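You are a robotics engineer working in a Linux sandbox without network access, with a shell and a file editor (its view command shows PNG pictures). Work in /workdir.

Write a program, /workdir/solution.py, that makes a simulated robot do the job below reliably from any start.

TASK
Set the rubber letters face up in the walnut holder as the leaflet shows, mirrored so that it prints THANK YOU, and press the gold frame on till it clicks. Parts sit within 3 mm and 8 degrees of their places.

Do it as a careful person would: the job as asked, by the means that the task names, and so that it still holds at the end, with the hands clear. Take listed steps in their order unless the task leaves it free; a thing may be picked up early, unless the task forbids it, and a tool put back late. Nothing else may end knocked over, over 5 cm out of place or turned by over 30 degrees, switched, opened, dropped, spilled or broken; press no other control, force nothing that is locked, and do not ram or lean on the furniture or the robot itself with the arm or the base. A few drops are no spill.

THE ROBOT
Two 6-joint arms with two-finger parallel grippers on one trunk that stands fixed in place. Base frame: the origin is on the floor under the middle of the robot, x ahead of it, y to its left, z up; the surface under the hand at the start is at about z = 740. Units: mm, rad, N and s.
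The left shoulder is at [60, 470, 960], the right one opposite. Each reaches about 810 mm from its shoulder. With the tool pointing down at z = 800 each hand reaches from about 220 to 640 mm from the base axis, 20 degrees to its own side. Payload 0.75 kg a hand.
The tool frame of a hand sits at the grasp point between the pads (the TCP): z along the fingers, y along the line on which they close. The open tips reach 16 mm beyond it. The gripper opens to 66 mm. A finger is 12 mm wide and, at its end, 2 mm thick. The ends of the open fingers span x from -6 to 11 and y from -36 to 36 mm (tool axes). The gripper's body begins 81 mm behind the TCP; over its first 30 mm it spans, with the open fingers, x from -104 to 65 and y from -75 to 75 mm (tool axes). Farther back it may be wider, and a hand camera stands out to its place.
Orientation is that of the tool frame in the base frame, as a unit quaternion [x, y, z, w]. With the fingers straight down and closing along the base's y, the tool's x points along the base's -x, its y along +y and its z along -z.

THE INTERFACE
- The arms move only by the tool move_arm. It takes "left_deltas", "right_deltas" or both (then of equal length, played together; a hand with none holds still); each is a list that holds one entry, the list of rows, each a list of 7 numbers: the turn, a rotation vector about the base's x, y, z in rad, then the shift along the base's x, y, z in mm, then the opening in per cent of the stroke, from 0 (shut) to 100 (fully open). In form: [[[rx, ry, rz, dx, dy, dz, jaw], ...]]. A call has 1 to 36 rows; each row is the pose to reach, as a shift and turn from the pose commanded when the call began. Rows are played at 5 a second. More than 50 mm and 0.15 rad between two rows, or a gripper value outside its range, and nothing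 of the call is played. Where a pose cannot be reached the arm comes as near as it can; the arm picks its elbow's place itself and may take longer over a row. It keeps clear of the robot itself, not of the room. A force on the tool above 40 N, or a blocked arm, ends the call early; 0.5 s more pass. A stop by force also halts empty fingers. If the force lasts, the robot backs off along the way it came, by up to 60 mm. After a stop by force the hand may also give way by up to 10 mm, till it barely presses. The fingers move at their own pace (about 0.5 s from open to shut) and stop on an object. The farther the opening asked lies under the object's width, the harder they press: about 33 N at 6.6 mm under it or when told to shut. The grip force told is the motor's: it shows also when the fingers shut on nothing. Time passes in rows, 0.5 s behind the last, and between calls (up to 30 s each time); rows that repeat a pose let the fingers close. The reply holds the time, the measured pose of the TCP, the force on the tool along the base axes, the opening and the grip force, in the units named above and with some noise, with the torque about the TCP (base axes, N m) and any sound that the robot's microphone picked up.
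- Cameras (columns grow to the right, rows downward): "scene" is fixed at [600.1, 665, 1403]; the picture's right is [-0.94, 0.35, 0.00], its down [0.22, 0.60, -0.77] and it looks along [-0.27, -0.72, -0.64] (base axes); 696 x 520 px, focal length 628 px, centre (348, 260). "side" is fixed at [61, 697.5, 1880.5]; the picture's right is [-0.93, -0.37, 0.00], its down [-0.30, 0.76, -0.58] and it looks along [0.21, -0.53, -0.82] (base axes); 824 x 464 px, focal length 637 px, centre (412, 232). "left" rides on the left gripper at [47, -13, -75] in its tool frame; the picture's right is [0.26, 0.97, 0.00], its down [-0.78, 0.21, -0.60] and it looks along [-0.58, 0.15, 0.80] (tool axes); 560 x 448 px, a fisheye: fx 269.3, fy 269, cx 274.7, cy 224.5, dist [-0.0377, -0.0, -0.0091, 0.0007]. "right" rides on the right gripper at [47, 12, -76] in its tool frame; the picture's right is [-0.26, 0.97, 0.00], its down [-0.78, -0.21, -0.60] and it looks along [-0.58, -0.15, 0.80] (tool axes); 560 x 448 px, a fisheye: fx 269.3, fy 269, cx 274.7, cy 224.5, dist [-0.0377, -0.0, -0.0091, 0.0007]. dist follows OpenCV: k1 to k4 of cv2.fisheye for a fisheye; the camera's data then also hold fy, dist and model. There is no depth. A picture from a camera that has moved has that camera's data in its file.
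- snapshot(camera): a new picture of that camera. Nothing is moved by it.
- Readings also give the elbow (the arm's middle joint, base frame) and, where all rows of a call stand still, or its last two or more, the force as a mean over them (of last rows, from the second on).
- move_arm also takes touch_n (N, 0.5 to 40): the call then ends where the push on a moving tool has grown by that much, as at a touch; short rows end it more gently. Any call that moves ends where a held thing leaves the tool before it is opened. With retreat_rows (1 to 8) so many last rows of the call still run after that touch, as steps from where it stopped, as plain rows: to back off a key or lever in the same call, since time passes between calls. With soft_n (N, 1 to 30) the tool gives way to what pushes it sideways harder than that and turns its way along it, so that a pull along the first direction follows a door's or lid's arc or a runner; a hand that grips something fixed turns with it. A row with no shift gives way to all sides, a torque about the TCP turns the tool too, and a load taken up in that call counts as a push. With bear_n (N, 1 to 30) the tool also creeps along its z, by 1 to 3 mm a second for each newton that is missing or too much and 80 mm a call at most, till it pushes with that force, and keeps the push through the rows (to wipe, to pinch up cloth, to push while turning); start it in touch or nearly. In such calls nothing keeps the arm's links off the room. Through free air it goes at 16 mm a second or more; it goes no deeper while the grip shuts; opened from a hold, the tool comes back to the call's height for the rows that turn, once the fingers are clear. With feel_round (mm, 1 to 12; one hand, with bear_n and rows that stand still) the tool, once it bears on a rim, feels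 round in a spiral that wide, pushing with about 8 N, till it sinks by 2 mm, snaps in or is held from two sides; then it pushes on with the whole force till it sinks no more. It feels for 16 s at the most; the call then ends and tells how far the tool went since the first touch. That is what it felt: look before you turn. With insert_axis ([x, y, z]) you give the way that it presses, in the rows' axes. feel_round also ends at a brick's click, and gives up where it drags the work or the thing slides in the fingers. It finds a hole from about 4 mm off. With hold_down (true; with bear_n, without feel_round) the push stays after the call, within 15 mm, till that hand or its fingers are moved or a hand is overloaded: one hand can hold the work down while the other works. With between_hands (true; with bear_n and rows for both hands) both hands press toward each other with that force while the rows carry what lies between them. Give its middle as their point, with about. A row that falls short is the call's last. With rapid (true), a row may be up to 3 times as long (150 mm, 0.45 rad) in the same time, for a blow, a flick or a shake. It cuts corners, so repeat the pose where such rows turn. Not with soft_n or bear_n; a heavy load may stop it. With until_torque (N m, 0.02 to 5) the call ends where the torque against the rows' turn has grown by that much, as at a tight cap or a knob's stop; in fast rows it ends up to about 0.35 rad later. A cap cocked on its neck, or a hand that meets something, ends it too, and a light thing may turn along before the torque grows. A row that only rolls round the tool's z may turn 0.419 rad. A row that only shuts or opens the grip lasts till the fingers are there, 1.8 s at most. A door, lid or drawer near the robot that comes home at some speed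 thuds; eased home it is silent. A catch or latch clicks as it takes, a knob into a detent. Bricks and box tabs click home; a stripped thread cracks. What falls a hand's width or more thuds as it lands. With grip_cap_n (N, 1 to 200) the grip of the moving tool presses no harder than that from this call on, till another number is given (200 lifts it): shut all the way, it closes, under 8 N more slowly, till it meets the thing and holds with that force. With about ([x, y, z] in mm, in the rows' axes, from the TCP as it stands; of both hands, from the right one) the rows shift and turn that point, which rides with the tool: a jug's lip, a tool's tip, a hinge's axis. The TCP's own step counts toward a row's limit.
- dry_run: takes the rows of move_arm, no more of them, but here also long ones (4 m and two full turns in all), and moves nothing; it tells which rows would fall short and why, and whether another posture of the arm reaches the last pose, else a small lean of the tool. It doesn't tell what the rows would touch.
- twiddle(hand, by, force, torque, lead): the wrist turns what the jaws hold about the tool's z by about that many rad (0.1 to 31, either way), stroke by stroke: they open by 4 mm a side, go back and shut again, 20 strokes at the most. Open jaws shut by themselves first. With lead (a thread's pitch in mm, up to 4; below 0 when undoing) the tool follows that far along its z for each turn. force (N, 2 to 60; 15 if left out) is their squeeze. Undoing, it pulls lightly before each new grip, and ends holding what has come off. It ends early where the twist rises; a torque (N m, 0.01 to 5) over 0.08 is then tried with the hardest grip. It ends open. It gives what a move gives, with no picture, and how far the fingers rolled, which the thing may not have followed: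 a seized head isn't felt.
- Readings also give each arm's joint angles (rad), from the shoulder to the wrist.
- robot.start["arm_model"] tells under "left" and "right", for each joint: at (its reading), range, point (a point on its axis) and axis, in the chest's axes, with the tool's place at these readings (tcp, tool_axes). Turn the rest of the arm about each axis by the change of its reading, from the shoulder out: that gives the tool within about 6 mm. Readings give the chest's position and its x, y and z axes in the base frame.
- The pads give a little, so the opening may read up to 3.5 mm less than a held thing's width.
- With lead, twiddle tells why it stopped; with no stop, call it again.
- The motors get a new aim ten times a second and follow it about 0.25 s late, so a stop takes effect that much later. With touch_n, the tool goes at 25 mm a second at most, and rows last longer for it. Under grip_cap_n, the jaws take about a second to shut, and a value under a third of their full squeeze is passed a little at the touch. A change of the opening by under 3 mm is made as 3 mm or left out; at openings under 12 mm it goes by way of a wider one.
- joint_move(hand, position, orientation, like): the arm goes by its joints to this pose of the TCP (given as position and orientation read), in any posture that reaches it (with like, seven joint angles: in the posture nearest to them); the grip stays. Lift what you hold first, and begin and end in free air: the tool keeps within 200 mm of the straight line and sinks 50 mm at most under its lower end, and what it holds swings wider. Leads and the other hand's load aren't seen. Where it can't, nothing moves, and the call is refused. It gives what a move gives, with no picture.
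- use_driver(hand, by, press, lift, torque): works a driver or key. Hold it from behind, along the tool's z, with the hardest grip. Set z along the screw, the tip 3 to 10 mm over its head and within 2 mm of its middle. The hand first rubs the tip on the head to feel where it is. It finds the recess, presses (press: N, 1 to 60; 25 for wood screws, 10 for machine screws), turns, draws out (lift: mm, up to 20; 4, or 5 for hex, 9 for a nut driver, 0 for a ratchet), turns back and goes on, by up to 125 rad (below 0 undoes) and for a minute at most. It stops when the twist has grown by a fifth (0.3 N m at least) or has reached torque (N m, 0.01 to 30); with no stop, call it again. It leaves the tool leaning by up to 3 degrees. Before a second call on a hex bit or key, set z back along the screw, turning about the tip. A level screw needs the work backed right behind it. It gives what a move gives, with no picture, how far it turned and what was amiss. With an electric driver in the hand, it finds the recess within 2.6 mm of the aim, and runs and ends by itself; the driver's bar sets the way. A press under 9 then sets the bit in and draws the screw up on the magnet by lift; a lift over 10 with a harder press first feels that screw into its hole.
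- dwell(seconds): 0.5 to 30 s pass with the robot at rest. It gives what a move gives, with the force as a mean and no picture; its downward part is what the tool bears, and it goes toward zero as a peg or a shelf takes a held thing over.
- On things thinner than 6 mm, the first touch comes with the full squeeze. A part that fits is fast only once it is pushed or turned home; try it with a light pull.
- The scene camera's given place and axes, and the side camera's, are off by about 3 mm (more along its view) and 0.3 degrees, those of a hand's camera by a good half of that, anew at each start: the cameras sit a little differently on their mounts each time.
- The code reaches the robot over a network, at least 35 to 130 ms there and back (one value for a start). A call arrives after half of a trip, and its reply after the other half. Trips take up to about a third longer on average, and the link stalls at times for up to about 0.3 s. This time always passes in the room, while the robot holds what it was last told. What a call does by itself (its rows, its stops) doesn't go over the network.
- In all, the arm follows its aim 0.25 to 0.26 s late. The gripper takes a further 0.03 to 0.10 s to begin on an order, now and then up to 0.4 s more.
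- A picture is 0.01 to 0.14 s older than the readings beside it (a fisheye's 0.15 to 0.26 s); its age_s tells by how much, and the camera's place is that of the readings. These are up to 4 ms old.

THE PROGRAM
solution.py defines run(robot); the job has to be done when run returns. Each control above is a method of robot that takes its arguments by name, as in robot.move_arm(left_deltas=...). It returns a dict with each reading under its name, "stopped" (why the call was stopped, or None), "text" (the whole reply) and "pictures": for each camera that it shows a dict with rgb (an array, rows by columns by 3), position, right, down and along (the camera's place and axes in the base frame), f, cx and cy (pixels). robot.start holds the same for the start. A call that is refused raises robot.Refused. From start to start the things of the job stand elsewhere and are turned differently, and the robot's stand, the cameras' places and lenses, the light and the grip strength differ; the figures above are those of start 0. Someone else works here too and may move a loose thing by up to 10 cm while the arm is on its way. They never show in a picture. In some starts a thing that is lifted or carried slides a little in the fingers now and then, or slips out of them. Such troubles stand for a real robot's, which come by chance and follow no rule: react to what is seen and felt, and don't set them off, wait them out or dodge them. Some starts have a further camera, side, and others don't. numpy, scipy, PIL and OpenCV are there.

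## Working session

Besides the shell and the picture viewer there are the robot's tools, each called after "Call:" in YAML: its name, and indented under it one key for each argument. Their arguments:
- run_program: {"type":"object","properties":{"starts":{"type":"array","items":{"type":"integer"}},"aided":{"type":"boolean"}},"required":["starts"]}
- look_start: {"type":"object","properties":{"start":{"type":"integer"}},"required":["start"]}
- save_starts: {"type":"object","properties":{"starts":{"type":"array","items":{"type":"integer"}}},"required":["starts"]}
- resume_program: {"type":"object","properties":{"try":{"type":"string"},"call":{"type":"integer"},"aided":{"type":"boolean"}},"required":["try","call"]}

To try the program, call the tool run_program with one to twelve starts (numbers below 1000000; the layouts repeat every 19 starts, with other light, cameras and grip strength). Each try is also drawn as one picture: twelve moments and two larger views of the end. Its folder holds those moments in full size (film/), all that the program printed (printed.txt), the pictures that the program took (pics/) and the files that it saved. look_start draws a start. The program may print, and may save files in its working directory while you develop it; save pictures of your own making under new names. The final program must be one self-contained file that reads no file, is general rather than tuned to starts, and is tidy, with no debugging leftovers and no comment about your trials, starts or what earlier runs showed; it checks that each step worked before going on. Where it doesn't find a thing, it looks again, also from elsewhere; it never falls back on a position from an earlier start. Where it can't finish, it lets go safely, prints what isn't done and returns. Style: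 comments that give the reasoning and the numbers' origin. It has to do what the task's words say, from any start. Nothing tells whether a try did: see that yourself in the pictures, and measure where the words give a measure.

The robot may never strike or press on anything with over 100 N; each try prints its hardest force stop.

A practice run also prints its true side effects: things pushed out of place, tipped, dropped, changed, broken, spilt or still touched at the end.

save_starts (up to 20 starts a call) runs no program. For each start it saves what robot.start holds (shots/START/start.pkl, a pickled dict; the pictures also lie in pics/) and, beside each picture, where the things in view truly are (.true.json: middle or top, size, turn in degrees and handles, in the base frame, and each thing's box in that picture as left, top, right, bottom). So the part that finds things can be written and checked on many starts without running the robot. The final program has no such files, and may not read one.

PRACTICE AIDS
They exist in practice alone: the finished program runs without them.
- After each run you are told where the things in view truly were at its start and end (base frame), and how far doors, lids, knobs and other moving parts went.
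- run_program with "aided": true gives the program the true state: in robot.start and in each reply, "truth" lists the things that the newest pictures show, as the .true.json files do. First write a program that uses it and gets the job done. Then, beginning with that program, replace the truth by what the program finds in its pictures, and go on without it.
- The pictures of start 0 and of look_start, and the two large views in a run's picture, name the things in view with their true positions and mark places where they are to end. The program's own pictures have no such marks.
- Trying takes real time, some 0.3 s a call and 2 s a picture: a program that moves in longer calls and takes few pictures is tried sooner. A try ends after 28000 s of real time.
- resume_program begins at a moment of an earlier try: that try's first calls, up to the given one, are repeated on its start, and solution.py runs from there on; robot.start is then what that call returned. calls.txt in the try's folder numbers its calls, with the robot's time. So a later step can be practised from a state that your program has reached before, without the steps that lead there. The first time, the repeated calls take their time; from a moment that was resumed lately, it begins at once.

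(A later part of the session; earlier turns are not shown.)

```bash
cd /workdir; cat dev/src/p2_fit.py
```

```text
# ---------------------------------------------------------------- pictures

# Edges are judged on the logarithm of the colour, so that the light cancels out.
# BRIGHT parts the walnut from what is round it, WARM (red over blue) the board from
# the table, GOLD (green over blue) the frame from the board. ANY takes a change of
# colour in either sense, for the pale blocks, which stand before all of these.
BRIGHT, WARM, GOLD, ANY = range(4)
FEATURES = np.array([[1 / 3, 1 / 3, 1 / 3], [1, 0, -1], [0, 1, -1]], np.float32)
CONTRAST = np.array([0.25, 0.25, 0.35, 0.10], np.float32)    # that of a clear edge


def sample(image, uv):
    """Bilinear values of an image at any array of pixel places; zero outside it."""
    flat = uv.reshape(-1, 2).astype(np.float32)
    grid = np.r_[flat, np.zeros((1024 - len(flat) % 1024, 2), np.float32)]
    values = cv2.remap(image, grid.reshape(-1, 1024, 2), None, cv2.INTER_LINEAR)
    return values.reshape(len(grid), -1)[:len(flat)].reshape(uv.shape[:-1] + image.shape[2:])


def blur(image, sigma):
    return cv2.GaussianBlur(image, (0, 0), sigma)


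def slopes(image):
    return cv2.Sobel(image, -1, 1, 0) / 8, cv2.Sobel(image, -1, 0, 1) / 8


class Lens:
    """Maps between points in a camera's frame and its pixels."""

    def __init__(self, picture):
        self.f = np.array([picture["f"], picture.get("fy", picture["f"])])
        self.centre = np.array([picture["cx"], picture["cy"]])
        self.dist = picture.get("dist")
        self.size = np.array(picture["rgb"].shape[1::-1])

    def stretch(self, theta):
        t, k = theta * theta, self.dist
        return 1 + t * (k[0] + t * (k[1] + t * (k[2] + t * k[3])))

    def pixels(self, X):
        if self.dist is None:
            return X[..., :2] / np.maximum(X[..., 2:], 1) * self.f + self.centre
        r = np.hypot(X[..., 0], X[..., 1]) + 1e-9
        theta = np.minimum(np.arctan2(r, X[..., 2]), 1.5)
        return X[..., :2] * (theta * self.stretch(theta) / r)[..., None] * self.f + self.centre

    def rays(self, uv):
        x = (np.asarray(uv, float) - self.centre) / self.f
        if self.dist is None:
            return unit(np.concatenate([x, np.ones_like(x[..., :1])], -1))
        r = theta = norm(x)
        for _ in range(8):
            theta = r / self.stretch(theta)
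        return np.concatenate([unit(x) * np.sin(theta)[..., None], np.cos(theta)[..., None]], -1)

    def frame_mask(self):
        """The pixels that show the room: a fisheye's picture is a disc."""
        mask = np.zeros(self.size[::-1], np.float32)
        mask[3:-3, 3:-3] = 1
        if self.dist is not None:
            v, u = np.indices(mask.shape)
            mask[np.hypot(u - self.centre[0], v - self.centre[1]) > self.size[0] / 2 - 9] = 0
        return mask


def camera_pose(picture):
    axes = np.array([picture["right"], picture["down"], picture["along"]]).T
    return pose(Rotation.from_matrix(axes).as_matrix(), picture["position"])


class View:
    """A picture, the pose T of its camera, and a mask of the pixels that count."""

    def __init__(self, picture, T):
        self.lens = Lens(picture)
        self.T = T
        self.rgb = picture["rgb"].astype(np.float32)
        self.log = np.log(self.rgb + 10)        # the 10 keeps the grain of black down
        self.mask = self.lens.frame_mask()
        self.fields = {}

    @property
    def eye(self):
        return self.T[:3, 3]

    def project(self, points):
        return self.lens.pixels((points - self.eye) @ self.T[:3, :3])

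    def sees(self, points):
        return sample(self.mask, self.project(points)) > 0.99

    def on_plane(self, uv, z):
        rays = self.lens.rays(uv) @ self.T[:3, :3].T
        return self.eye + rays * ((z - self.eye[2]) / np.minimum(rays[..., 2], -1e-3))[..., None]

    def field(self, kind, sigma):
        """Edge vectors of one kind, about 1 long on a clear edge, spread over sigma
        pixels. For ANY the angle is doubled, so that the sense drops out."""
        if (kind, 0) not in self.fields:
            if kind == ANY:
                gx, gy = slopes(blur(self.log, 0.7))
                a, b = (gx * gx - gy * gy).mean(2), 2 * (gx * gy).mean(2)
                size = np.sqrt(np.hypot(a, b))
            else:
                a, b = slopes(blur(self.log @ FEATURES[kind], 1.0))
                size = np.hypot(a, b)
            size = (size * 3.5 / CONTRAST[kind]) ** 2       # an edge is 3.5 pixels wide
            scale = size / (1 + size) * self.mask / (np.hypot(a, b) + 1e-9)
            self.fields[kind, 0] = np.dstack([a * scale, b * scale])
        if (kind, sigma) not in self.fields:
            spread_out = blur(self.fields[kind, 0], sigma)
            self.fields[kind, sigma] = spread_out * np.float32(np.hypot(1, sigma / 1.8))
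        return self.fields[kind, sigma]


# ---------------------------------------------------------------- fitting outlines

# An outline is an array with a row for each sample along a thing's edges: the point,
# the edge's direction, the side on which the feature is higher, its kind, a weight.
POINT, ALONG, SIDE, KIND, WEIGHT = slice(0, 3), slice(3, 6), slice(6, 9), 9, 10


def edge(a, b, side, kind, gap, weight=1., trim=1.2):
    """Samples about `gap` apart from a to b, kept `trim` away from the corners."""
    a, b = np.array(a, float), np.array(b, float)
    length = norm(b - a)
    count = max(1, round((length - 2 * trim) / gap))
    s = trim + (np.arange(count) + 0.5) / count * (length - 2 * trim)
    along = (b - a) / length
    return np.c_[a + s[:, None] * along, np.tile(np.r_[along, side, kind, weight], (count, 1))]


def box_outline(low, high, eye, kind, sense, gap, foot=1., crease=0.):
    """The silhouette of a box; sense is 1 where the feature is higher outside. Its
    foot edges, and the creases under its lit top, get weights of their own."""
    ends = np.array([low, high], float)
    rows = []
    for axis in range(3):
        i, j = (axis + 1) % 3, (axis + 2) % 3
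        for a, b in ((0, 0), (0, 1), (1, 0), (1, 1)):
            start, out = ends[0].copy(), np.zeros(3)
            start[i], start[j], out[i], out[j] = ends[a, i], ends[b, j], 2 * a - 1, 2 * b - 1
            end = start.copy()
            end[axis] = high[axis]
            facing = (eye - start) * out > 0
            if facing[i] != facing[j]:
                rows.append(edge(start, end, out * sense, kind, gap,
                                 foot if out[2] < 0 else 1.))
            elif facing[i] and crease and out[2] > 0:
                rows.append(edge(start, end, UP - out, BRIGHT, gap, crease))
    return np.concatenate(rows)


def linearise(view, outline, T, pivot):
    """Pixels, their normals, their derivatives by a step of T, and pixels per mm."""
    points = apply(T, outline[:, POINT])
    uv = view.project(points)
    J = np.stack([view.project(points + d * 0.01) - uv for d in np.eye(3)], -1) / 0.01
    along = np.einsum("nij,nj->ni", J, outline[:, ALONG] @ T[:3, :3].T)
    side = np.einsum("nij,nj->ni", J, outline[:, SIDE] @ T[:3, :3].T)
    normal = unit(np.c_[along[:, 1], -along[:, 0]])
    normal *= np.where((normal * side).sum(1) < 0, -1, 1)[:, None]
    return uv, normal, np.concatenate([J, np.cross((points - pivot)[:, None], J)], -1), norm(along)


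def response(view, uv, normal, kind, sigma):
    """How well the picture's edges agree with samples of one kind, from 0 to 1."""
    if kind == ANY:
        x, y = normal[..., 0], normal[..., 1]
        normal = np.stack([x * x - y * y, 2 * x * y], -1)
    return np.maximum((sample(view.field(kind, sigma), uv) * normal).sum(-1), 0)


def search(view, outline_at, start, pivot, cov, sigmas=(8, 5, 3, 2), count=600):
    """The pose near `start` whose outline best meets the picture's edges: random
    steps drawn from cov, the best of which are bred on ever sharper edges."""
    info = np.linalg.inv(cov)
    steps, T = np.zeros((1, 6)), start
    for level, sigma in enumerate(sigmas):
        outline = outline_at(T, view.eye)
        uv, normal, J, scale = linearise(view, outline, T, pivot)
        near = np.flatnonzero((np.abs(uv - view.lens.size / 2) < view.lens.size / 2 + 15).all(1))
        if len(near) < 8:
            return T
        near = RNG.permutation(near)[:300]
        outline, uv, normal, J = outline[near], uv[near], normal[near], J[near]
        weight = outline[:, WEIGHT] * np.minimum(scale[near], 1)
        here = step_between(start, T, pivot)
        across = np.einsum("ni,nij->nj", normal, J)
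        metric = across.T @ across / len(across)
        for turn, reach in enumerate((0.8, 0.8, 0.4)):
            if level == turn == 0:
                new = RNG.multivariate_normal(np.zeros(6), cov, 5 * count)
            else:
                jitter = np.linalg.inv(2 * info + metric / (sigma * reach) ** 2)
                new = (steps[RNG.integers(len(steps), size=count)]
                       + RNG.normal(size=(count, 6)) @ np.linalg.cholesky(jitter).T)
            steps = np.r_[steps, new]
            score = -0.5 * np.einsum("ni,ij,nj->n", steps, info, steps)
            for kind in np.unique(outline[:, KIND]).astype(int):
                i = outline[:, KIND] == kind
                shift = ((steps - here) @ J[i].reshape(-1, 6).T).reshape(len(steps), -1, 2)
                score += response(view, uv[i] + shift, normal[i], kind, sigma) @ weight[i]
            steps = steps[np.argsort(-score)[:20]]
        T = moved(start, steps[0], pivot)
    return T


def find_edges(view, uv, normal, kinds, reach):
    """Offset along each normal to the nearest fitting edge, and its clarity (0 to 1)."""
    t = np.arange(-reach - 1.5, reach + 1.6, 0.5)
    along = np.c_[-normal[:, 1], normal[:, 0]]
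    profile = sum(sample(view.rgb, (uv + s * along)[:, None] + t[:, None] * normal[:, None])
                  for s in (-1.2, 0, 1.2)) / 3
    log = np.log(profile + 10)
    change = log[:, 4:] - log[:, :-4]
    signed = np.einsum("ntc,nc->nt", change, FEATURES[np.minimum(kinds, GOLD)])
    signed = np.where((kinds == ANY)[:, None], norm(change) / 3 ** 0.5, signed)
    clarity = np.tanh(1.5 * signed / CONTRAST[kinds][:, None])
    # The blur mixes plain colours, not logarithms: the edge lies at their steepest.
    steep, t = norm(profile[:, 4:] - profile[:, :-4]), t[2:-2]
    peak = (steep[:, 1:-1] >= steep[:, :-2]) & (steep[:, 1:-1] > steep[:, 2:])
    merit = np.where(peak, (clarity * np.exp(-0.5 * (t / reach) ** 2))[:, 1:-1], -1)
    rows, best = np.arange(len(uv)), merit.argmax(1) + 1
    a, b, c = (steep[rows, best + k] for k in (-1, 0, 1))
    good = merit.max(1) > 0.15
    offset = np.where(good, t[best] + 0.25 * (a - c) / np.minimum(a - 2 * b + c, -1e-6), 0)
    good &= sample(view.mask, uv + normal * offset[:, None]) > 0.99
    return offset, np.where(good, clarity[rows, best], 0)


class Fit:
    """A fitted pose T; `info` is what the pictures tell about a step from it, `seen`
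    the weight of the outline in view and `share` the part of that found there."""

    def __init__(self, T, info, seen, share):
        self.T, self.info, self.seen, self.share = T, info, seen, share


def refine(views, outline_at, T, start, pivot, cov, reaches=(4, 3, 2, 2)):
    """Robust least squares from T on edges found to a fraction of a pixel, with a
    prior of covariance cov about `start`."""
    prior = np.linalg.inv(cov)
    for reach in reaches:
        parts = []
        for view in views:
            outline = outline_at(T, view.eye)
            outline = outline[view.sees(apply(T, outline[:, POINT]))]
            if len(outline):
                uv, normal, J, scale = linearise(view, outline, T, pivot)
                offset, clarity = find_edges(view, uv, normal, outline[:, KIND].astype(int), reach)
                parts.append(np.c_[np.einsum("ni,nij->nj", normal, J), offset, clarity,
                                   outline[:, WEIGHT] * np.minimum(scale, 1)])
        if not parts:
            return Fit(T, np.zeros((6, 6)), 0., 0.)
        rows = np.concatenate(parts)
        A, (offset, clarity, weight) = rows[:, :6], rows[:, 6:].T
        pull, step = prior @ step_between(start, T, pivot), np.zeros(6)
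        for _ in range(5):
            agree = clarity / (1 + ((offset - A @ step) / (0.4 * reach)) ** 2) ** 2
            weighted = A.T * (agree * weight)
            step = np.linalg.solve(weighted @ A + prior, weighted @ offset - pull)
        T = moved(T, step, pivot)
    return Fit(T, weighted @ A, weight.sum(), agree @ weight / (weight.sum() + 1e-9))
```

```bash
cd /workdir; cat dev/base0.py; cat solution.py
```

```text
import numpy as np, pickle, time, cv2
from scipy.spatial.transform import Rotation as Rot
np.set_printoptions(precision=3,suppress=True,linewidth=170)
DOWN=np.diag([-1.,1,-1])
def rx(a): c,s=np.cos(a),np.sin(a); return np.array([[1,0,0],[0,c,-s],[0,s,c]])
def ry(a): c,s=np.cos(a),np.sin(a); return np.array([[c,0,s],[0,1,0],[-s,0,c]])
def rz(a): c,s=np.cos(a),np.sin(a); return np.array([[c,-s,0],[s,c,0],[0,0,1]])
def pose(R,p):
    T=np.eye(4);T[:3,:3]=R;T[:3,3]=p;return T
def inv(T): return pose(T[:3,:3].T,-T[:3,:3].T@T[:3,3])
def rv(R): return Rot.from_matrix(R).as_rotvec()
def rot(v): return Rot.from_rotvec(v).as_matrix()
def xf(T,P): return P@T[:3,:3].T+T[:3,3]
D=np.pi/180
SH={'left':np.array([60,470,960.]),'right':np.array([60,-470,960.])}
SG={'left':np.array([-1,1,1,-1,1,-1.]),'right':np.ones(6)}
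UP=np.array([59.6,0,300]);FORE=300.;HAND=199.7
def qread(o,h): return np.delete(np.array(o[h+'_joint angles']),2)*SG[h]
def Tread(o,h): return pose(Rot.from_quat(o[h+'_orientation']).as_matrix(),o[h+'_position'])
def chain(h,q):
    R1=rz(q[0]);R2=R1@ry(q[1]);R3=R2@ry(q[2]);R4=R3@rz(q[3]);R5=R4@ry(q[4]);R6=R5@rz(q[5])
    s=SH[h];e=s+R2@UP;w=e+R3[:,2]*FORE;t=w+R6[:,2]*HAND
    return pose(R6,t),np.array([s,s,e,w,w,t]),np.array([R1[:,2],R2[:,1],R3[:,1],R4[:,2],R5[:,1],R6[:,2]])
def fk(h,q): return chain(h,q)[0]
def ik(h,T):
    w=T[:3,3]-T[:3,2]*HAND-SH[h]
    a=np.hypot(UP[0],UP[2]);off=np.arctan2(UP[0],UP[2]);d=np.linalg.norm(w)
    c=(d*d-a*a-FORE**2)/(2*a*FORE)
    if abs(c)>1: return None
    b=np.arccos(c)
    q1=np.arctan2(w[1],w[0]);q2=np.arctan2(np.hypot(w[0],w[1]),w[2])-np.arctan2(FORE*np.sin(b),a+FORE*np.cos(b))-off;q3=b+off
    M=(rz(q1)@ry(q2+q3)).T@T[:3,:3]
    return np.array([q1,q2,q3,np.arctan2(M[1,2],M[0,2]),np.arccos(np.clip(M[2,2],-1,1)),np.arctan2(M[2,1],-M[2,0])])
class Cam:
    def __init__(s,c):
        s.T=pose(Rot.from_matrix(np.array([c['right'],c['down'],c['along']]).T).as_matrix(),c['position'])
        s.f=np.array([c['f'],c.get('fy',c['f'])]);s.c=np.array([c['cx'],c['cy']]);s.k=c.get('dist');s.rgb=c.get('rgb')
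    def proj(s,P,T=None):
        T=s.T if T is None else T
        X=(P-T[:3,3])@T[:3,:3]
        return s.pc(X)
    def pc(s,X):
        if s.k is None: return X[...,:2]/X[...,2:]*s.f+s.c
        r=np.hypot(X[...,0],X[...,1])+1e-9;th=np.arctan2(r,X[...,2]);t2=th*th;k=s.k
        d=th*(1+t2*(k[0]+t2*(k[1]+t2*(k[2]+t2*k[3]))))
        return X[...,:2]*(d/r)[...,None]*s.f+s.c
    def rays(s,uv):
        x=(np.asarray(uv,float)-s.c)/s.f
        if s.k is None:
            v=np.concatenate([x,np.ones_like(x[...,:1])],-1);return v/np.linalg.norm(v,axis=-1,keepdims=True)
        d=np.linalg.norm(x,axis=-1)+1e-9;th=d.copy();k=s.k
        for _ in range(12):
            t2=th*th;th=d/(1+t2*(k[0]+t2*(k[1]+t2*(k[2]+t2*k[3]))))
        return np.concatenate([x*(np.sin(th)/d)[...,None],np.cos(th)[...,None]],-1)
class Arm0:
    def __init__(s,robot,h,log):
        s.r=robot;s.h=h;s.T=Tread(robot.start,h);s.q=ik(h,s.T);s.jaw=100;s.log=log
    def goq(s,q,jaw=None,hold=1,nmin=1,**kw):
        jaw=s.jaw if jaw is None else jaw
        n=nmin
        while True:
            Ts=[fk(s.h,s.q+(q-s.q)*k/n) for k in range(n+1)]
            if all(np.linalg.norm(a[:3,3]-b[:3,3])<48 and np.linalg.norm(rv(a[:3,:3]@b[:3,:3].T))<0.145 for a,b in zip(Ts,Ts[1:])):break
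            n+=1
        Ts=Ts[1:]+[Ts[-1]]*hold
        while Ts:
            o=s.rows(Ts[:18],jaw,**kw);Ts=Ts[18:]
        s.q=q.copy()
        return o
    def rows(s,Ts,jaw,**kw):
        rows=[[float(x) for x in [*rv(T[:3,:3]@s.T[:3,:3].T),*(T[:3,3]-s.T[:3,3]),jaw]] for T in Ts]
        o=s.r.move_arm(**{s.h+'_deltas':[rows]},**kw)
        s.T=Ts[-1];s.jaw=jaw;s.o=o
        s.log.append(('move',s.h,Ts,o))
        if o['stopped']: print('STOP',o['text'])
        return o
    def go(s,T,**kw): return s.goq(ik(s.h,T),**kw)
    def snap(s,cam=None):
        o=s.r.snapshot(camera=cam or s.h);s.log.append(('snap',cam or s.h,o['pictures'][cam or s.h],s.o,o.get('truth')));return o
import sys; sys.path.insert(0,'/workdir/dev')
from base0 import *
def show(tag,a,o):
    T=Tread(o,a.h); q=qread(o,a.h)
    print(tag,'t',o['time'],'dp',(T[:3,3]-a.T[:3,3]).round(1),'dq',((q-ik(a.h,a.T))*1000).round(0),'F',o[a.h+'_force'],'w',o[a.h+'_width'],o['stopped'] or '')
def run(robot):
    log=[]
    A={h:Arm0(robot,h,log) for h in ('left','right')}
    def jm(a,T):
        o=robot.joint_move(hand=a.h,position=T[:3,3].tolist(),orientation=Rot.from_matrix(T[:3,:3]).as_quat().tolist())
        a.T=T;a.q=ik(a.h,T);a.o=o;show('jm',a,o);log.append(('jm',a.h,[T],o));return o
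    for h,s in (('left',1),('right',-1)):
        a=A[h]
        o=jm(a,pose(DOWN,[330,200*s,960]))
        if s>0: print(o['text'])
        show('hold',a,a.goq(a.q,hold=2))
    a=A['right']
    print(robot.dry_run(right_deltas=[[[0,0,0,0,0,-10,100]]])['text'])
    print(robot.dry_run(right_deltas=[[[0,0,0,400,0,-10,100]]])['text'])
    for h,s in (('right',-1),('left',1)):
        a=A[h]
        a.go(pose(DOWN,[400,60*s,880]))
        q0=a.q.copy()
        for k in [1,2,3,4,5,4,3,2,1,0,-1,-2,-3,-4,-5,-4,-3,-2,-1,0,1,2]:
            o=a.goq(q0+k*np.array([2,10,-5,2,3,3])/1000,hold=1)
            if s<0: print(k,((qread(o,h)-q0)*1000).round(0),((ik(h,Tread(o,h))-q0)*1000).round(1),o[h+'_force'])
        a.go(pose(DOWN@ry(-0.3),[400,60*s,880]))
        for j in (100,80,60,40,27,15,0):
            show('jaw',a,a.goq(a.q,jaw=j,hold=3)); a.snap()
        a.go(pose(DOWN,[330,200*s,960]),jaw=0)
    a=A['right']
    a.go(pose(DOWN,[350,-130,860]))
    for z in range(790,725,-5):
        show('z%d'%z,a,a.go(pose(DOWN,[350,-130,z]),hold=2))
        if abs(a.o['right_force'][2])>30: break
    a.snap()
    a.go(pose(DOWN,[350,-130,800]))
    o=a.go(pose(DOWN,[350,-130,740]),nmin=12,touch_n=8); show('touch',a,o)
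    o=a.goq(a.q,hold=1); show('after',a,o)
    o=a.go(pose(DOWN,[350,-130,800])); show('up60',a,o)
    pickle.dump((robot.start,log),open('log.pkl','wb'))
```

```bash
cd /workdir; cat dev/vis0.py dev/v1.py dev/v2.py dev/g2.py; cat runs/005_start12/printed.txt | head -80
```

```text
from base0 import *
RNG=np.random.default_rng(0)
# colour features on log-rgb
FEAT=np.array([[1/3,1/3,1/3],[1,0,-1],[0,1,-1]],np.float32)
STEP=np.array([0.25,0.25,0.35])
LUM,WARM,GOLD=0,1,2
def sample(img,uv):
    sh=uv.shape[:-1]; m=uv.reshape(-1,2).astype(np.float32); n=len(m)
    w=1024; pad=(-n)%w
    m=np.concatenate([m,np.zeros((pad,2),np.float32)]).reshape(-1,w,2)
    o=cv2.remap(img,m,None,cv2.INTER_LINEAR,borderMode=cv2.BORDER_CONSTANT)
    return o.reshape(n+pad,-1)[:n].reshape(*sh,-1)
class View(Cam):
    def __init__(s,c):
        super().__init__(c)
        rgb=s.rgb.astype(np.float32); s.log=np.log(rgb+10); s.feat=s.log@FEAT.T
        h,w=rgb.shape[:2]; s.ok=np.ones((h,w),np.uint8)
        if s.k is not None:
            v,u=np.mgrid[:h,:w]; s.ok[np.hypot(u-s.c[0],v-s.c[1])>272]=0
            b=cv2.GaussianBlur(s.feat,(0,0),1.5)
            dark=((b[...,0]<np.log(100))&(b[...,1]<0.22)).astype(np.uint8)
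            dark=cv2.morphologyEx(dark,cv2.MORPH_OPEN,np.ones((7,7),np.uint8)); dark[:150]=0
            s.ok[cv2.dilate(dark,np.ones((9,9),np.uint8))>0]=0
        s.ok[:3]=0;s.ok[-3:]=0;s.ok[:,:3]=0;s.ok[:,-3:]=0
        s.g={}
    def grad(s,sig):
        if sig not in s.g:
            b=cv2.GaussianBlur(s.feat,(0,0),1.0)
            gx=cv2.Sobel(b,-1,1,0)/8*3.5/STEP.astype(np.float32);gy=cv2.Sobel(b,-1,0,1)/8*3.5/STEP.astype(np.float32)
            m=np.hypot(gx,gy)+1e-6; k=m/(1+m*m)*s.ok[...,None]
            g=np.stack([gx*k,gy*k],-1)
            s.g[sig]=[cv2.GaussianBlur(np.ascontiguousarray(g[:,:,i]),(0,0),sig)*np.hypot(1,sig/1.8) for i in range(len(FEAT))]
        return s.g[sig]
def line(a,b,side,kind,w,step,trim=1.5,tag=0):
    a=np.array(a,float);b=np.array(b,float);L=np.linalg.norm(b-a);t=(b-a)/L
    n=max(2,int((L-2*trim)/step)); u=trim+(np.arange(n)+.5)/n*(L-2*trim)
    return np.c_[a+u[:,None]*t,np.tile(np.r_[t,side,kind,w,tag],(n,1))]
def box_edges(lo,hi,eye,kind,sign,step,crease=0.,tag=0):
    lo=np.array(lo,float);hi=np.array(hi,float);c=np.array([lo,hi]);out=[]
    for ax in range(3):
        i,j=(ax+1)%3,(ax+2)%3
        for a in (0,1):
            for b in (0,1):
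                vi=(eye[i]-c[a,i])*(2*a-1)>0;vj=(eye[j]-c[b,j])*(2*b-1)>0
                p=np.zeros(3);p[i]=c[a,i];p[j]=c[b,j];q=p.copy();p[ax]=lo[ax];q[ax]=hi[ax]
                n=np.zeros(3);n[i]=2*a-1;n[j]=2*b-1
                if vi!=vj: out.append(line(p,q,n*sign,kind,1,step,tag=tag+(p[2]==lo[2])))
                elif vi and crease and ax!=2:
                    n[2]=0; out.append(line(p,q,-n,LUM,crease,step,tag=tag+2))
    return np.concatenate(out)
def hidden(P,eye,boxes):
    hit=np.zeros(len(P),bool)
    for T,half in boxes:
        a=(P-T[:3,3])@T[:3,:3];d=(eye-P)@T[:3,:3]+1e-9
        t1=(-half-a)/d;t2=(half-a)/d
        hit|=np.minimum(np.maximum(t1,t2).min(1),1)>np.maximum(np.minimum(t1,t2).max(1),0)
    return hit
def linearise(view,E,T,pivot):
    P=xf(T,E[:,:3]);u=view.proj(P)
    J3=np.stack([view.proj(P+d*0.01)-u for d in np.eye(3)],-1)/0.01
    t=np.einsum('nij,nj->ni',J3,E[:,3:6]@T[:3,:3].T);o=np.einsum('nij,nj->ni',J3,E[:,6:9]@T[:3,:3].T)
    n=np.c_[t[:,1],-t[:,0]];n/=np.linalg.norm(n,axis=1,keepdims=True)+1e-9;n*=np.sign((n*o).sum(1))[:,None]
    J=np.concatenate([J3,np.cross((P-pivot)[:,None,:],J3)],-1)
    front=(P-view.T[:3,3])@view.T[:3,2]>1
    return u,n,J,front
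def moved(T,d,pivot):
    R=rot(d[3:]);return pose(R,pivot+d[:3]-R@pivot)@T
def offset(T,T0,pivot):
    M=T@inv(T0);return np.r_[xf(M,pivot)-pivot,rv(M[:3,:3])]
def search(view,edges,T0,pivot,cov,scales=(8,5,3,2),count=1200):
    info=np.linalg.inv(cov);X=np.zeros((1,6));T=T0
    for k,sig in enumerate(scales):
        E=edges(T);u,n,J,front=linearise(view,E,T,pivot)
        h,w=view.ok.shape
        m=front&(u[:,0]>-20)&(u[:,0]<w+20)&(u[:,1]>-20)&(u[:,1]<h+20)
        idx=np.flatnonzero(m); wt=E[idx,10]*np.minimum(1,np.sqrt(np.abs(np.linalg.det(J[idx,:,:3]@J[idx,:,:3].transpose(0,2,1))))**.5)
        if len(idx)>300: s_=RNG.choice(len(idx),300,replace=False,p=wt/wt.sum()); idx=idx[s_]; wt=np.ones(300)*wt.sum()/300
        u,n,J,kind=u[idx],n[idx],J[idx],E[idx,9].astype(int)
        d0=offset(T,T0,pivot)
        Jn=np.einsum('ni,nij->nj',n,J);M=Jn.T@Jn/len(Jn)
        G=view.grad(sig)
        def score(X):
            S=np.zeros(len(X))
            for c in np.unique(kind):
                i=kind==c
                uv=u[i]+((X-d0)@J[i].reshape(-1,6).T).reshape(len(X),-1,2)
                S+=np.maximum((sample(G[c],uv)*n[i]).sum(-1),0)@wt[i]
            return S-1.0*np.einsum('ni,ij,nj->n',X,info,X)
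        for rep in range(3):
            C=cov if k==0 and rep==0 else np.linalg.inv(info*2+M/(sig*(0.8,0.8,0.4)[rep])**2)
            N=count*2 if k==0 and rep==0 else count//2
            X=np.r_[X,X[RNG.integers(len(X),size=N)]+RNG.multivariate_normal(np.zeros(6),C,N)]
            S=score(X);o=np.argsort(-S)[:20];X=X[o]
        T=moved(T0,X[0],pivot)
    return T,S.max()/wt.sum()
def measure(view,u,n,kind,reach):
    t=np.arange(-reach-1.5,reach+1.6,0.5);tg=np.c_[-n[:,1],n[:,0]]
    uv=u[:,None,None]+t[None,:,None,None]*n[:,None,None]+np.array([-1.2,0,1.2])[None,None,:,None]*tg[:,None,None]
    prof=sample(view.rgb.astype(np.float32),uv).mean(2)
    f=np.einsum('ntc,nc->nt',np.log(prof+10),FEAT[kind])
    g=(f[:,4:]-f[:,:-4])/STEP[kind][:,None]
    lg=np.linalg.norm(prof[:,4:]-prof[:,:-4],axis=-1)
    t=t[2:-2]
    pk=(lg[:,1:-1]>=lg[:,:-2])&(lg[:,1:-1]>lg[:,2:])
    val=np.where(pk,np.tanh(g[:,1:-1]*1.5)*np.exp(-0.5*(t[1:-1]/reach)**2),-1)
    i=val.argmax(1)+1;r=np.arange(len(u))
    a,b,c=lg[r,i-1],lg[r,i],lg[r,i+1]
    off=t[i]+0.25*(a-c)/np.minimum(a-2*b+c,-1e-6)
    good=(val.max(1)>0.15)&(sample(view.ok.astype(np.float32),u+n*off[:,None])[:,0]>0.99)
    return np.where(good,off,0),np.where(good,np.tanh(g[r,i]*1.5),0)
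def refine(view,edges,T,T0,pivot,cov,reaches=(4,3,2,2)):
    info=np.linalg.inv(cov)
    for reach in reaches:
        E=edges(T);u,n,J,front=linearise(view,E,T,pivot)
        m=front&(sample(view.ok.astype(np.float32),u)[:,0]>0.99)
        E,u,n,J=E[m],u[m],n[m],J[m]
        off,q=measure(view,u,n,E[:,9].astype(int),reach)
        A=np.einsum('ni,nij->nj',n,J);d0=offset(T,T0,pivot);d=np.zeros(6)
        for it in range(5):
            r=off-A@d;w=q*E[:,10]/(1+(r/(0.3*reach))**2)**2
            H=(A.T*w)@A+info
            d=np.linalg.solve(H,(A.T*w)@off-info@d0)
        T=moved(T,d,pivot)
    return T,np.linalg.inv(H),dict(E=E,u=u,n=n,r=r,q=q,w=w,off=off)
GEO=dict(pitch=23.,px=19.,py=25.)
def scene_edges(eye,boxes=()):
    E=[box_edges([-22,-112,750],[22,112,780],eye,LUM,1,4,0.5,tag=0),box_edges([-120,-270,740],[120,270,750],eye,WARM,-1,8,tag=3)]
    a,b=GEO['py']/2,GEO['px']/2
    for k in range(-4,5):
        y=k*GEO['pitch']
        for s in (-1,1):
            E+=[line([s*a,y-b,780],[s*a,y+b,780],[s,0,0],LUM,0.7,4,tag=100+(k+4)*4+(s>0)),line([-a,y+s*b,780],[a,y+s*b,780],[0,s,0],LUM,0.7,4,tag=102+(k+4)*4+(s>0))]
    E=np.concatenate(E)
    return E[~hidden(E[:,:3],eye,[(pose(np.eye(3),[0,0,765]),np.array([21.9,111.9,14.9]))]+list(boxes))]
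def draw(view,info,k=1):
    im=cv2.resize(view.rgb[:,:,::-1],None,fx=k,fy=k,interpolation=cv2.INTER_CUBIC)
    for u,w in zip(info['u'],info['w']): cv2.circle(im,tuple(((u+.5)*k-.5).round().astype(int).tolist()),1,(0,255,0) if w>0.1 else (0,0,255),-1)
    return im
from vis0 import *
import sys
out={}
for st in (12,7,17,2):
    S,log=pickle.load(open(f'../runs/004_start{st}/log.pkl','rb'))
    H=[t for t in S['truth'] if 'holder' in t['name']][0]['centre']
    T0=pose(np.eye(3),[H[0],H[1],0]); ims=[];res=[]
    for e in [e for e in log if e[0]=='snap']:
        t=time.time()
        v=View(e[2]); eye=v.T[:3,3]
        fb=[(pose(np.eye(3),[85,0,757]),np.array([25,115,7]))]
        ed=lambda T: scene_edges(xf(inv(T),eye),fb)
        cov=np.diag(np.r_[6,6,6,3*D,3*D,2*D]**2)
        T,sc=search(v,ed,T0,eye,cov)
        T,C,info=refine(v,ed,T,T0,eye,cov)
        Tc=T0@inv(T)@v.T
        d=offset(Tc,v.T,eye)
        res.append(dict(h=e[1],o=e[3],Tread=v.T,Tc=Tc,C=C,info=info,sc=sc,T=T))
        if st==7: print(e[1],'%.2f %.2f'%(sc,(info['w']>0.1).mean()),d[:3].round(1),(d[3:]/D).round(2),np.sqrt(np.diag(C))[:3].round(2),'%.2f'%np.median(abs(info['r'][info['w']>0.1])),round(time.time()-t,2))
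        ims.append(cv2.resize(draw(v,info),None,fx=0.75,fy=0.75,interpolation=cv2.INTER_AREA))
    out[st]=res
    print(st,np.array([(r['info']['w']>0.1).mean() for r in res]).round(2))
    ims=ims[::4]+[ims[1]]
    cv2.imwrite(f'/tmp/t{st}.png',np.vstack([np.hstack(ims[k:k+4]) for k in (0,4,8)]))
pickle.dump(out,open('loc0.pkl','wb'))
from vis0 import *
from scipy.optimize import least_squares
out=pickle.load(open('loc0.pkl','rb'))
S=pickle.load(open('../shots/0/start.pkl','rb')); c=Cam(S['pictures']['left'])
from collections import defaultdict
acc=defaultdict(list)
for st,res in out.items():
    for r in res:
        I=r['info']
        if (I['w']>0.1).mean()<0.75: continue
        c.T=r['Tread'];E=I['E'];P=xf(r['T'],E[:,:3])
        o=E[:,6:9].copy(); o[:,2]=0
        pxmm=((c.proj(P+0.01*o@r['T'][:3,:3].T)-c.proj(P))*I['n']).sum(1)/0.01
        for e,rr,q,k in zip(E,I['r'],I['q'],pxmm):
            if q>0.4 and abs(k)>1.0:
                tag=int(e[11]); 
                if tag<100: acc[(tag,'long' if abs(e[4])>.5 else 'short' if abs(e[3])>.5 else 'v')].append(rr/k)
                else: acc[(tag,'')].append(rr/k)
for k in sorted(acc):
    if k[0]<100: print(k,len(acc[k]),'%.2f'%np.median(acc[k]))
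print(np.array([np.median(acc[(100+i,'')]) for i in range(36)]).reshape(9,4).T.round(2))
def grav(h,q):
    T,P,A=chain(h,q)
    g=np.array([0,0,-1.]); e=P[2];w=P[3];s=P[0]
    pts=[(s+e)/2,(e+w)/2,w+T[:3,2]*80]
    out=np.zeros(6)
    for m,p,last in zip((0.8,0.7,1.0),pts,(2,3,6)):
        for j in range(last): out[j]+=m*9.81*np.cross(p-P[j],g)@A[j]/1000
    return out
MOUNT={}
for h,p,r,a in (('left',[47.2,-12.4,-75.9],[0.256,0.9667,0],[-0.5763,0.1533,0.8027]),('right',[47.1,12.3,-75.2],[-0.256,0.9667,0],[-0.5765,-0.153,0.8027])):
    MOUNT[h]=pose(Rot.from_matrix(np.array([r,np.cross(a,r),a]).T).as_matrix(),p)
for st,res in out.items():
    for h in ('left','right'):
        R=[r for r in res if r['h']==h and (r['info']['w']>0.1).mean()>0.66]
        def f(x,ret=False):
            o=[]
            for r in R:
                q=ik(h,Tread(r['o'],h)); q=(q+qread(r['o'],h))/2
                T=fk(h,q+x[:6]*D+np.r_[0,x[6:10],0]*D*grav(h,q))@moved(MOUNT[h],np.r_[x[10:13],x[13:16]*D],MOUNT[h][:3,3])
                T[:3,3]+=x[16:19]
                d=offset(r['Tc'],T,T[:3,3]); o.append(np.r_[d[:3],d[3:]/D])
            o=np.array(o)
            if ret: return o
            return np.r_[(o/[.7,.7,.7,.2,.2,.2]).ravel(),x[:6]/4,x[6:10]/1,x[10:13]/1.5,x[13:16]/0.17,x[16:19]/0.5]
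        x=least_squares(f,np.zeros(19),loss='soft_l1').x
        o=f(x,True)
        print(st,h[0],len(R),'dq',x[:6].round(1),'sag',x[6:10].round(2),'cam',x[10:13].round(1),x[13:16].round(2),'b',x[16:].round(1),'mad',(1.48*np.median(abs(o),0)).round(2))
        if st==7 and h=='left': print(o.round(1))
from core import *
import pickle
np.set_printoptions(precision=2,suppress=True,linewidth=170)
MOUNT={}
for h,p,r,a in (('left',[47.2,-12.4,-75.9],[0.256,0.9667,0],[-0.5763,0.1533,0.8027]),('right',[47.1,12.3,-75.2],[-0.256,0.9667,0],[-0.5765,-0.153,0.8027])):
    MOUNT[h]=pose(Rotation.from_matrix(np.array([r,np.cross(a,r),a]).T).as_matrix(),p)
# finger polylines: x, y beyond half width, z
G=np.array([[2.3,-.3,14],[-23,6.5,-49],[9.4,0,16],[9.4,1.5,16],[19,17,-30]],float)
def outl(G,w):
    rows=[];idx=[]
    for s in (-1,1):
        P=(G+[0,w/2,0])*[1,s,1]
        for k,(a,b,side) in enumerate(((0,1,[-1,-s,0]),(0,2,[0,-s,1]),(3,4,[1,s,0]))):
            e=edge(P[a],P[b],side,BRIGHT,1.5 if k!=1 else .7,trim=1); rows.append(e)
            f=norm(e[:,:3]-P[a])/norm(P[b]-P[a]); idx+=[(a,b,x,s) for x in f]
    return np.concatenate(rows),np.array(idx)
V=[]
for i in range(19):
    S=pickle.load(open(f'../shots/{i}/start.pkl','rb'))
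    for h in ('left','right'): V.append([View(S['pictures'][h],MOUNT[h]),h,np.eye(4),S[h+'_width']])
S,log=pickle.load(open('../runs/005_start12/log.pkl','rb'))
for it in range(8):
    HH=np.eye(15)*0.3;bb=np.zeros(15);sh=[]
    for e in V:
        v,h,T,w=e; cov=spread(1.5,0.17); o,idx=outl(G,66)
        if it<3: T=search(v,lambda T,e:o,np.eye(4),v.eye,cov,sigmas=(5,3,2),count=200)
        f=refine([v],lambda T,e:o,T,np.eye(4),v.eye,cov); e[2]=T=f.T; sh.append(f.share)
        uv,n,J,sc=linearise(v,o,T,v.eye); reach=6 if it<4 else 2; off,cl=find_edges(v,uv,n,o[:,KIND].astype(int),reach)
        A=np.einsum('ni,nij->nj',n,J);w_=cl/(1+(off/(reach*.5))**2)**2
        B=np.zeros((len(o),15))
        for r,(a,b,x,s) in enumerate(idx):
            B[r,int(a)*3:int(a)*3+3]+=A[r,:3]*[1,s,1]*(1-x);B[r,int(b)*3:int(b)*3+3]+=A[r,:3]*[1,s,1]*x
        P=np.linalg.inv(cov);Haa=(A.T*w_)@A+P;Hab=(A.T*w_)@B;K=np.linalg.solve(Haa,Hab).T
        HH+=(B.T*w_)@B-K@Hab;bb+=(B.T*w_)@off-K@((A.T*w_)@off-P@step_between(np.eye(4),T,v.eye))
    G=G+np.linalg.solve(HH+np.eye(15)*3,bb).reshape(5,3)
    print(np.mean(sh),np.min(sh))
print(G)
d=np.array([step_between(np.eye(4),e[2],e[0].eye) for e in V]);d[:,3:]/=DEG
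print(d[::2].mean(0),d[1::2].mean(0),d.std(0));print(d[[14,15,24,25,34,35,4,5]])
ims=[]
for e in V[:2]:
    v=e[0];im=cv2.resize(v.rgb[:,:,::-1].astype(np.uint8),None,fx=2,fy=2)
    for u in v.project(apply(e[2],o[:,:3])): cv2.circle(im,tuple((u*2+.5).round().astype(int).tolist()),1,(0,255,0),-1)
    ims.append(im[220:,100:-100])
cv2.imwrite('/tmp/t.png',np.hstack(ims))
jm t 1.7 dp [ -0.7  -0.9 -12.5] dq [-4. 34. -3. -2.  1. -6.] F [8.3, -9.3, 0.9] w 66.0 
time: 1.7
left_position: [329.3, 199.1, 947.5]
left_orientation: [-0.002, 1.0, 0.012, -0.012]
left_force: [8.3, -9.3, 0.9]
left_wrist_torque: [0.11, 0.18, 0.04]
left_width: 66.0
left_grasp_force: 0.0
left_joint angles: [0.789, 0.157, 0.0, 1.752, 0.002, 1.265, 0.791]
left_elbow: [134.9, 395.0, 1247.0]
right_position: [368.9, -196.1, 1039.4]
right_orientation: [-0.003, 1.0, -0.002, -0.005]
right_force: [-2.2, -0.7, -1.6]
right_wrist_torque: [0.09, -0.16, 0.0]
right_width: 66.0
right_grasp_force: 0.1
right_joint angles: [0.724, 0.188, 0.0, 1.396, 0.003, 1.567, 0.717]
right_elbow: [146.0, -394.0, 1243.1]
chest position: [-0.0, 0.1, 959.9]
chest axes: [[1.0, 0.0, 0.0], [0.0, 1.0, 0.0], [0.0, 0.0, 1.0]]
hold t 2.9 dp [ -1.   -0.4 -12.9] dq [-2. 34.  1. -2.  0. -6.] F [7.6, -8.0, 0.4] w 66.0 
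jm t 4.1 dp [  0.8  -0.4 -13. ] dq [-3. 39. -6.  2.  7. -5.] F [8.0, 6.7, -0.5] w 66.0 
hold t 5.3 dp [  0.   -1.1 -13.7] dq [-1. 36. -1.  2.  3. -5.] F [7.4, 7.2, 0.3] w 66.0 
every row is in reach
right hand would fall short: row 1 (row 1: the arm is stretched; short by 162.0 mm and 0.0 rad; no clear posture reaches the last pose from here)
1 [-0. 21. -2.  3.  7. -4.] [-0.9 20.2 -0.7  2.4  5.9 -1.5] [-8.9, -10.8, -0.5]
2 [-0. 25. -2.  7.  7. -4.] [-0.3 25.8 -2.4  5.8  7.3 -1.7] [-4.1, -6.9, 0.6]
3 [ 3. 35. -4.  9.  8.  5.] [ 3.1 36.  -2.8  8.5  7.1  7. ] [-8.9, -12.0, 0.1]
4 [ 5. 46. -7.  7.  8.  7.] [ 5.5 44.6 -4.4  5.   7.6  8.3] [-8.5, -11.2, -0.1]
5 [  7.  58. -16.   9.  14.   7.] [  6.6  58.2 -16.2   8.8  14.    8.4] [-4.8, -6.5, 2.6]
4 [  7.  58. -18.   9.  15.   7.] [  6.6  57.3 -15.5   8.8  14.2   8.5] [-5.2, -6.1, -1.0]
3 [  7.  58. -16.   9.  12.   7.] [  6.1  57.7 -14.7  10.   11.4   5.6] [3.8, 4.0, 0.4]
2 [  5.  58. -13.   5.  12.   5.] [  5.3  57.9 -12.3   2.9  10.9   6.6] [7.0, 10.3, -0.1]
1 [ 3. 58. -2.  5.  3.  3.] [ 3.  57.2 -2.2  4.3  2.8  3.9] [9.5, 12.5, -1.3]
0 [-0. 53. -0.  5.  5.  2.] [ 0.2 52.2  0.8  3.9  2.   1.2] [10.7, 11.6, -3.0]
-1 [-0. 44.  5.  3.  0.  2.] [-0.4 45.2  1.8  1.7  1.1  1.1] [5.5, 7.5, -3.1]
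-2 [-2. 30.  7. -2. -2. -7.] [-2.1 29.7  8.5 -1.2 -2.6 -7.9] [10.7, 13.2, -2.0]
-3 [-2. 18. 14. -3. -7. -7.] [-2.4 16.3 16.1 -3.8 -9.3 -7.4] [10.6, 13.5, -0.8]
-4 [-4. 14. 14. -3. -4. -7.] [-4.5 13.5 15.3 -3.8 -5.8 -7.5] [6.8, 6.3, -4.1]
-5 [-7.  0. 19. -7. -9. -9.] [-7.9  0.7 19.3 -7.7 -8.1 -8. ] [11.6, 12.8, -1.5]
-4 [ -7.   0.  24. -10. -14.  -9.] [ -7.3   0.   25.4 -12.2 -14.5  -8.2] [3.5, 4.1, -2.2]
-3 [ -7.   0.  24. -10. -14.  -9.] [ -6.7  -1.8  28.  -10.9 -16.8  -8. ] [5.5, 6.7, -0.8]
-2 [ -5.   0.  24.  -7. -11.  -9.] [-5.8 -0.1 23.4 -6.1 -9.9 -8.3] [-4.5, -6.0, -1.4]
-1 [-4.  0. 17. -2. -4. -7.] [-3.2 -0.6 19.1 -3.2 -5.4 -6.4] [-9.4, -10.4, -1.3]
0 [-0.  0. 17. -2. -4. -5.] [-0.9  0.8 15.8 -3.2 -3.5 -4.1] [-5.5, -7.0, 0.1]
1 [ 2. 11. 14.  0. -4.  3.] [ 0.9 12.8 11.8 -0.7 -1.8  3.1] [-9.1, -10.7, -0.9]
2 [ 2. 23.  5.  3.  1.  3.] [ 1.  23.3  5.3  4.4  0.8  4. ] [-7.7, -8.0, 0.9]
jaw t 32.2 dp [ -3.5  -4.1 -24.6] dq [-1. 45.  3.  6.  2. -2.] F [7.8, 9.9, -2.9] w 66.0 
jaw t 33.9 dp [ -3.6  -4.  -24.3] dq [ 0. 43.  5.  5.  0. -2.] F [7.9, 10.2, -2.1] w 53.0 
jaw t 35.6 dp [ -3.6  -4.  -24.1] dq [ 2. 43.  5.  1.  0.  3.] F [6.3, 8.3, -2.8] w 40.0 
jaw t 37.4 dp [ -4.2  -3.5 -23.8] dq [ 2. 41.  5.  5.  0. -4.] F [4.7, 6.7, -2.9] w 26.0 
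jaw t 38.9 dp [ -3.8  -3.7 -23.3] dq [ 2. 41.  5.  3.  0. -0.] F [5.2, 5.9, -2.8] w 18.0 
jaw t 40.4 dp [ -4.4  -3.3 -23.1] dq [ 2. 41.  6.  5.  0. -0.] F [4.9, 8.7, -2.5] w 9.9 
jaw t 42.1 dp [ -4.8  -3.2 -23. ] dq [ 2. 39.  6.  8.  0. -0.] F [4.6, 7.5, -1.6] w 0.0 
jaw t 70.5 dp [ -2.1   3.7 -24.1] dq [  3.  46.  -4. -10.   5.   7.] F [8.8, -12.7, -1.7] w 66.0 
jaw t 72.7 dp [ -2.5   4.1 -24.4] dq [  3.  46.  -1. -10.   3.   7.] F [8.8, -12.0, -2.0] w 53.0 
jaw t 74.2 dp [ -2.6   4.1 -24.1] dq [  3.  45.  -1. -10.   3.   7.] F [7.1, -9.1, -3.1] w 40.0 
jaw t 75.9 dp [ -2.6   4.1 -23.8] dq [  3.  45.   1. -10.   3.   7.] F [7.1, -10.5, -1.9] w 26.0 
jaw t 77.6 dp [ -2.7   4.2 -23.6] dq [  3.  43.   1. -10.   3.   7.] F [7.1, -10.3, -2.5] w 18.0 
jaw t 79.4 dp [ -2.9   4.4 -23.2] dq [  3.  43.   3. -10.   2.   7.] F [7.1, -10.0, -1.3] w 9.9 
jaw t 80.9 dp [ -2.9   4.4 -22.9] dq [  3.  41.   3. -10.   2.   7.] F [4.3, -6.5, -3.2] w 0.0 
z790 t 85.4 dp [ 0.  -0.5 -0.7] dq [-1.  3. -4. -2.  6.  2.] F [0.9, 1.5, 4.0] w 0.0 
z785 t 86.7 dp [ 0.2 -0.4 -0.9] dq [-1.  4. -5. -2.  5.  2.] F [0.7, 0.0, 3.3] w 0.0 
z780 t 87.9 dp [-0.2 -0.8 -0.9] dq [-1.  3. -3. -2.  5.  2.] F [1.2, 1.5, 4.1] w 0.0 
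z775 t 89.1 dp [-0.8 -1.6 -2.1] dq [-1.  4.  1. -2.  3.  2.] F [-1.5, -1.5, 3.4] w 0.0 
z770 t 90.3 dp [-0.6 -1.2 -2. ] dq [ 1.  4.  1. -2.  2.  2.] F [1.7, 0.3, 3.9] w 0.0 
z765 t 91.5 dp [-0.6 -1.2  0.2] dq [-1.  0.  0. -2.  5.  2.] F [-0.1, -1.0, 9.1] w 0.0 
z760 t 92.7 dp [-0.4 -1.1  5.2] dq [ -1. -11.   2.  -2.  14.   2.] F [-2.9, -4.1, 19.0] w 0.0 
z755 t 94.0 dp [-0.3 -1.1 10.1] dq [ -1. -22.   2.  -2.  25.   1.] F [-6.9, -8.3, 27.8] w 0.0 
STOP time: 95.3
left_position: [330.7, 201.4, 945.6]
left_orientation: [0.0, 1.0, 0.011, -0.012]
left_force: [0.6, 1.1, -0.3]
left_mean force: [4.42, -4.3, -1.02]
left_wrist_torque: [-0.07, 0.0, 0.01]
left_width: 0.0
left_grasp_force: 23.8
left_joint angles: [0.78, 0.157, 0.0, 1.761, 0.002, 1.257, 0.78]
left_elbow: [134.9, 396.0, 1247.0]
right_position: [349.3, -130.3, 765.2]
```

View /workdir/start0/pics/000_scene.png

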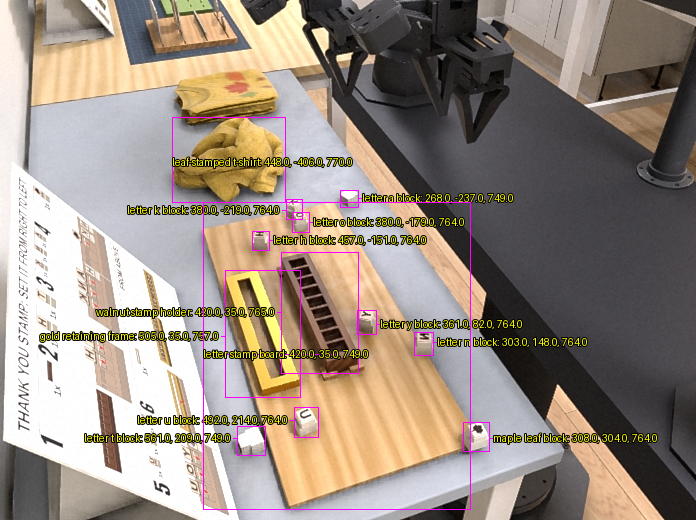

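```bash
cd /workdir; ls runs/004_start12/pics | head -20; cat shots/2/pics/000_scene.true.json | head -c 3000; ls shots/2/pics
```

```text
000_left.json
000_left.png
000_right.json
000_right.png
000_scene.json
000_scene.png
000_side.json
000_side.png
005_left.json
005_left.png
009_left.json
009_left.png
011_left.json
011_left.png
014_left.json
014_left.png
016_left.json
016_left.png
019_left.json
019_left.png
{"time_s": 0.0, "things": [{"name": "letter t block", "centre": [287.0, 121.0, 759.0], "size": [18.0, 24.0, 28.0], "yaw": 120.0, "tilt": 28, "foot_top_z": [739.0, 779.0], "box": [226, 436, 253, 464]}, {"name": "letter h block", "centre": [467.0, -343.0, 764.0], "size": [18.0, 24.0, 28.0], "yaw": -114.0, "tilt": 0, "foot_top_z": [750.0, 778.0], "box": [379, 205, 395, 227]}, {"name": "letter a block", "centre": [427.0, -363.0, 764.0], "size": [18.0, 24.0, 28.0], "yaw": 26.0, "tilt": 0, "foot_top_z": [750.0, 778.0], "box": [407, 209, 421, 231]}, {"name": "letter n block", "centre": [478.0, 25.0, 764.0], "size": [18.0, 24.0, 28.0], "yaw": 91.0, "tilt": 0, "foot_top_z": [750.0, 778.0], "box": [191, 311, 214, 339]}, {"name": "letter k block", "centre": [452.0, -285.0, 764.0], "size": [18.0, 24.0, 28.0], "yaw": -154.0, "tilt": 0, "foot_top_z": [750.0, 778.0], "box": [363, 223, 378, 246]}, {"name": "maple leaf block", "centre": [328.0, -206.0, 764.0], "size": [18.0, 24.0, 28.0], "yaw": 50.0, "tilt": 0, "foot_top_z": [750.0, 778.0], "box": [392, 280, 408, 305]}, {"name": "letter y block", "centre": [401.0, 64.0, 764.0], "size": [18.0, 24.0, 28.0], "yaw": 75.0, "tilt": 0, "foot_top_z": [750.0, 778.0], "box": [205, 354, 227, 385]}, {"name": "letter o block", "centre": [278.0, -277.0, 749.0], "size": [18.0, 24.0, 28.0], "yaw": 110.0, "tilt": 90, "foot_top_z": [740.0, 758.0], "box":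 [446, 280, 467, 302]}, {"name": "letter u block", "centre": [357.0, 112.0, 764.0], "size": [18.0, 24.0, 28.0], "yaw": 70.0, "tilt": 0, "foot_top_z": [750.0, 778.0], "box": [196, 394, 219, 426]}, {"name": "gold retaining frame", "centre": [505.0, -115.0, 757.0], "size": [230.0, 50.0, 14.0], "yaw": -90.0, "tilt": 0, "foot_top_z": [750.0, 764.0], "box": [193, 229, 333, 322]}, {"name": "walnut stamp holder", "centre": [420.0, -115.0, 765.0], "size": [224.0, 44.0, 30.0], "yaw": -90.0, "tilt": 0, "foot_top_z": [750.0, 780.0], "box": [235, 244, 372, 346]}, {"name": "letter stamp board", "centre": [420.0, -115.0, 749.0], "size": [540.0, 240.0, 18.0], "yaw": -90.0, "tilt": 0, "foot_top_z": [740.0, 758.0], "box": [93, 197, 486, 470]}, {"name": "leaflet", "centre": [669.0, -90.0, 873.0], "size": [420.0, 193.0, 265.0], "yaw": -93.0, "tilt": 0, "foot_top_z": [740.0, 1005.0], "box": [0, 39, 325, 337]}]}000_left.json
000_left.png
000_left.true.json
000_right.json
000_right.png
000_right.true.json
000_scene.json
000_scene.png
000_scene.true.json
000_side.json
000_side.png
000_side.true.json
```

```bash
cd /workdir; python3 -c "
import cv2,glob,numpy as np
f=sorted(glob.glob('runs/004_start17/pics/*left.png'))+sorted(glob.glob('runs/004_start17/pics/*right.png'))
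print(len(f))
ims=[cv2.imread(f[i]) for i in (2,6,12,18,26,36)]
cv2.imwrite('/tmp/t.png',np.vstack([np.hstack(ims[:3]),np.hstack(ims[3:])]))
"; ls runs/003_start12/pics | wc -l
```

```text
46
28
```

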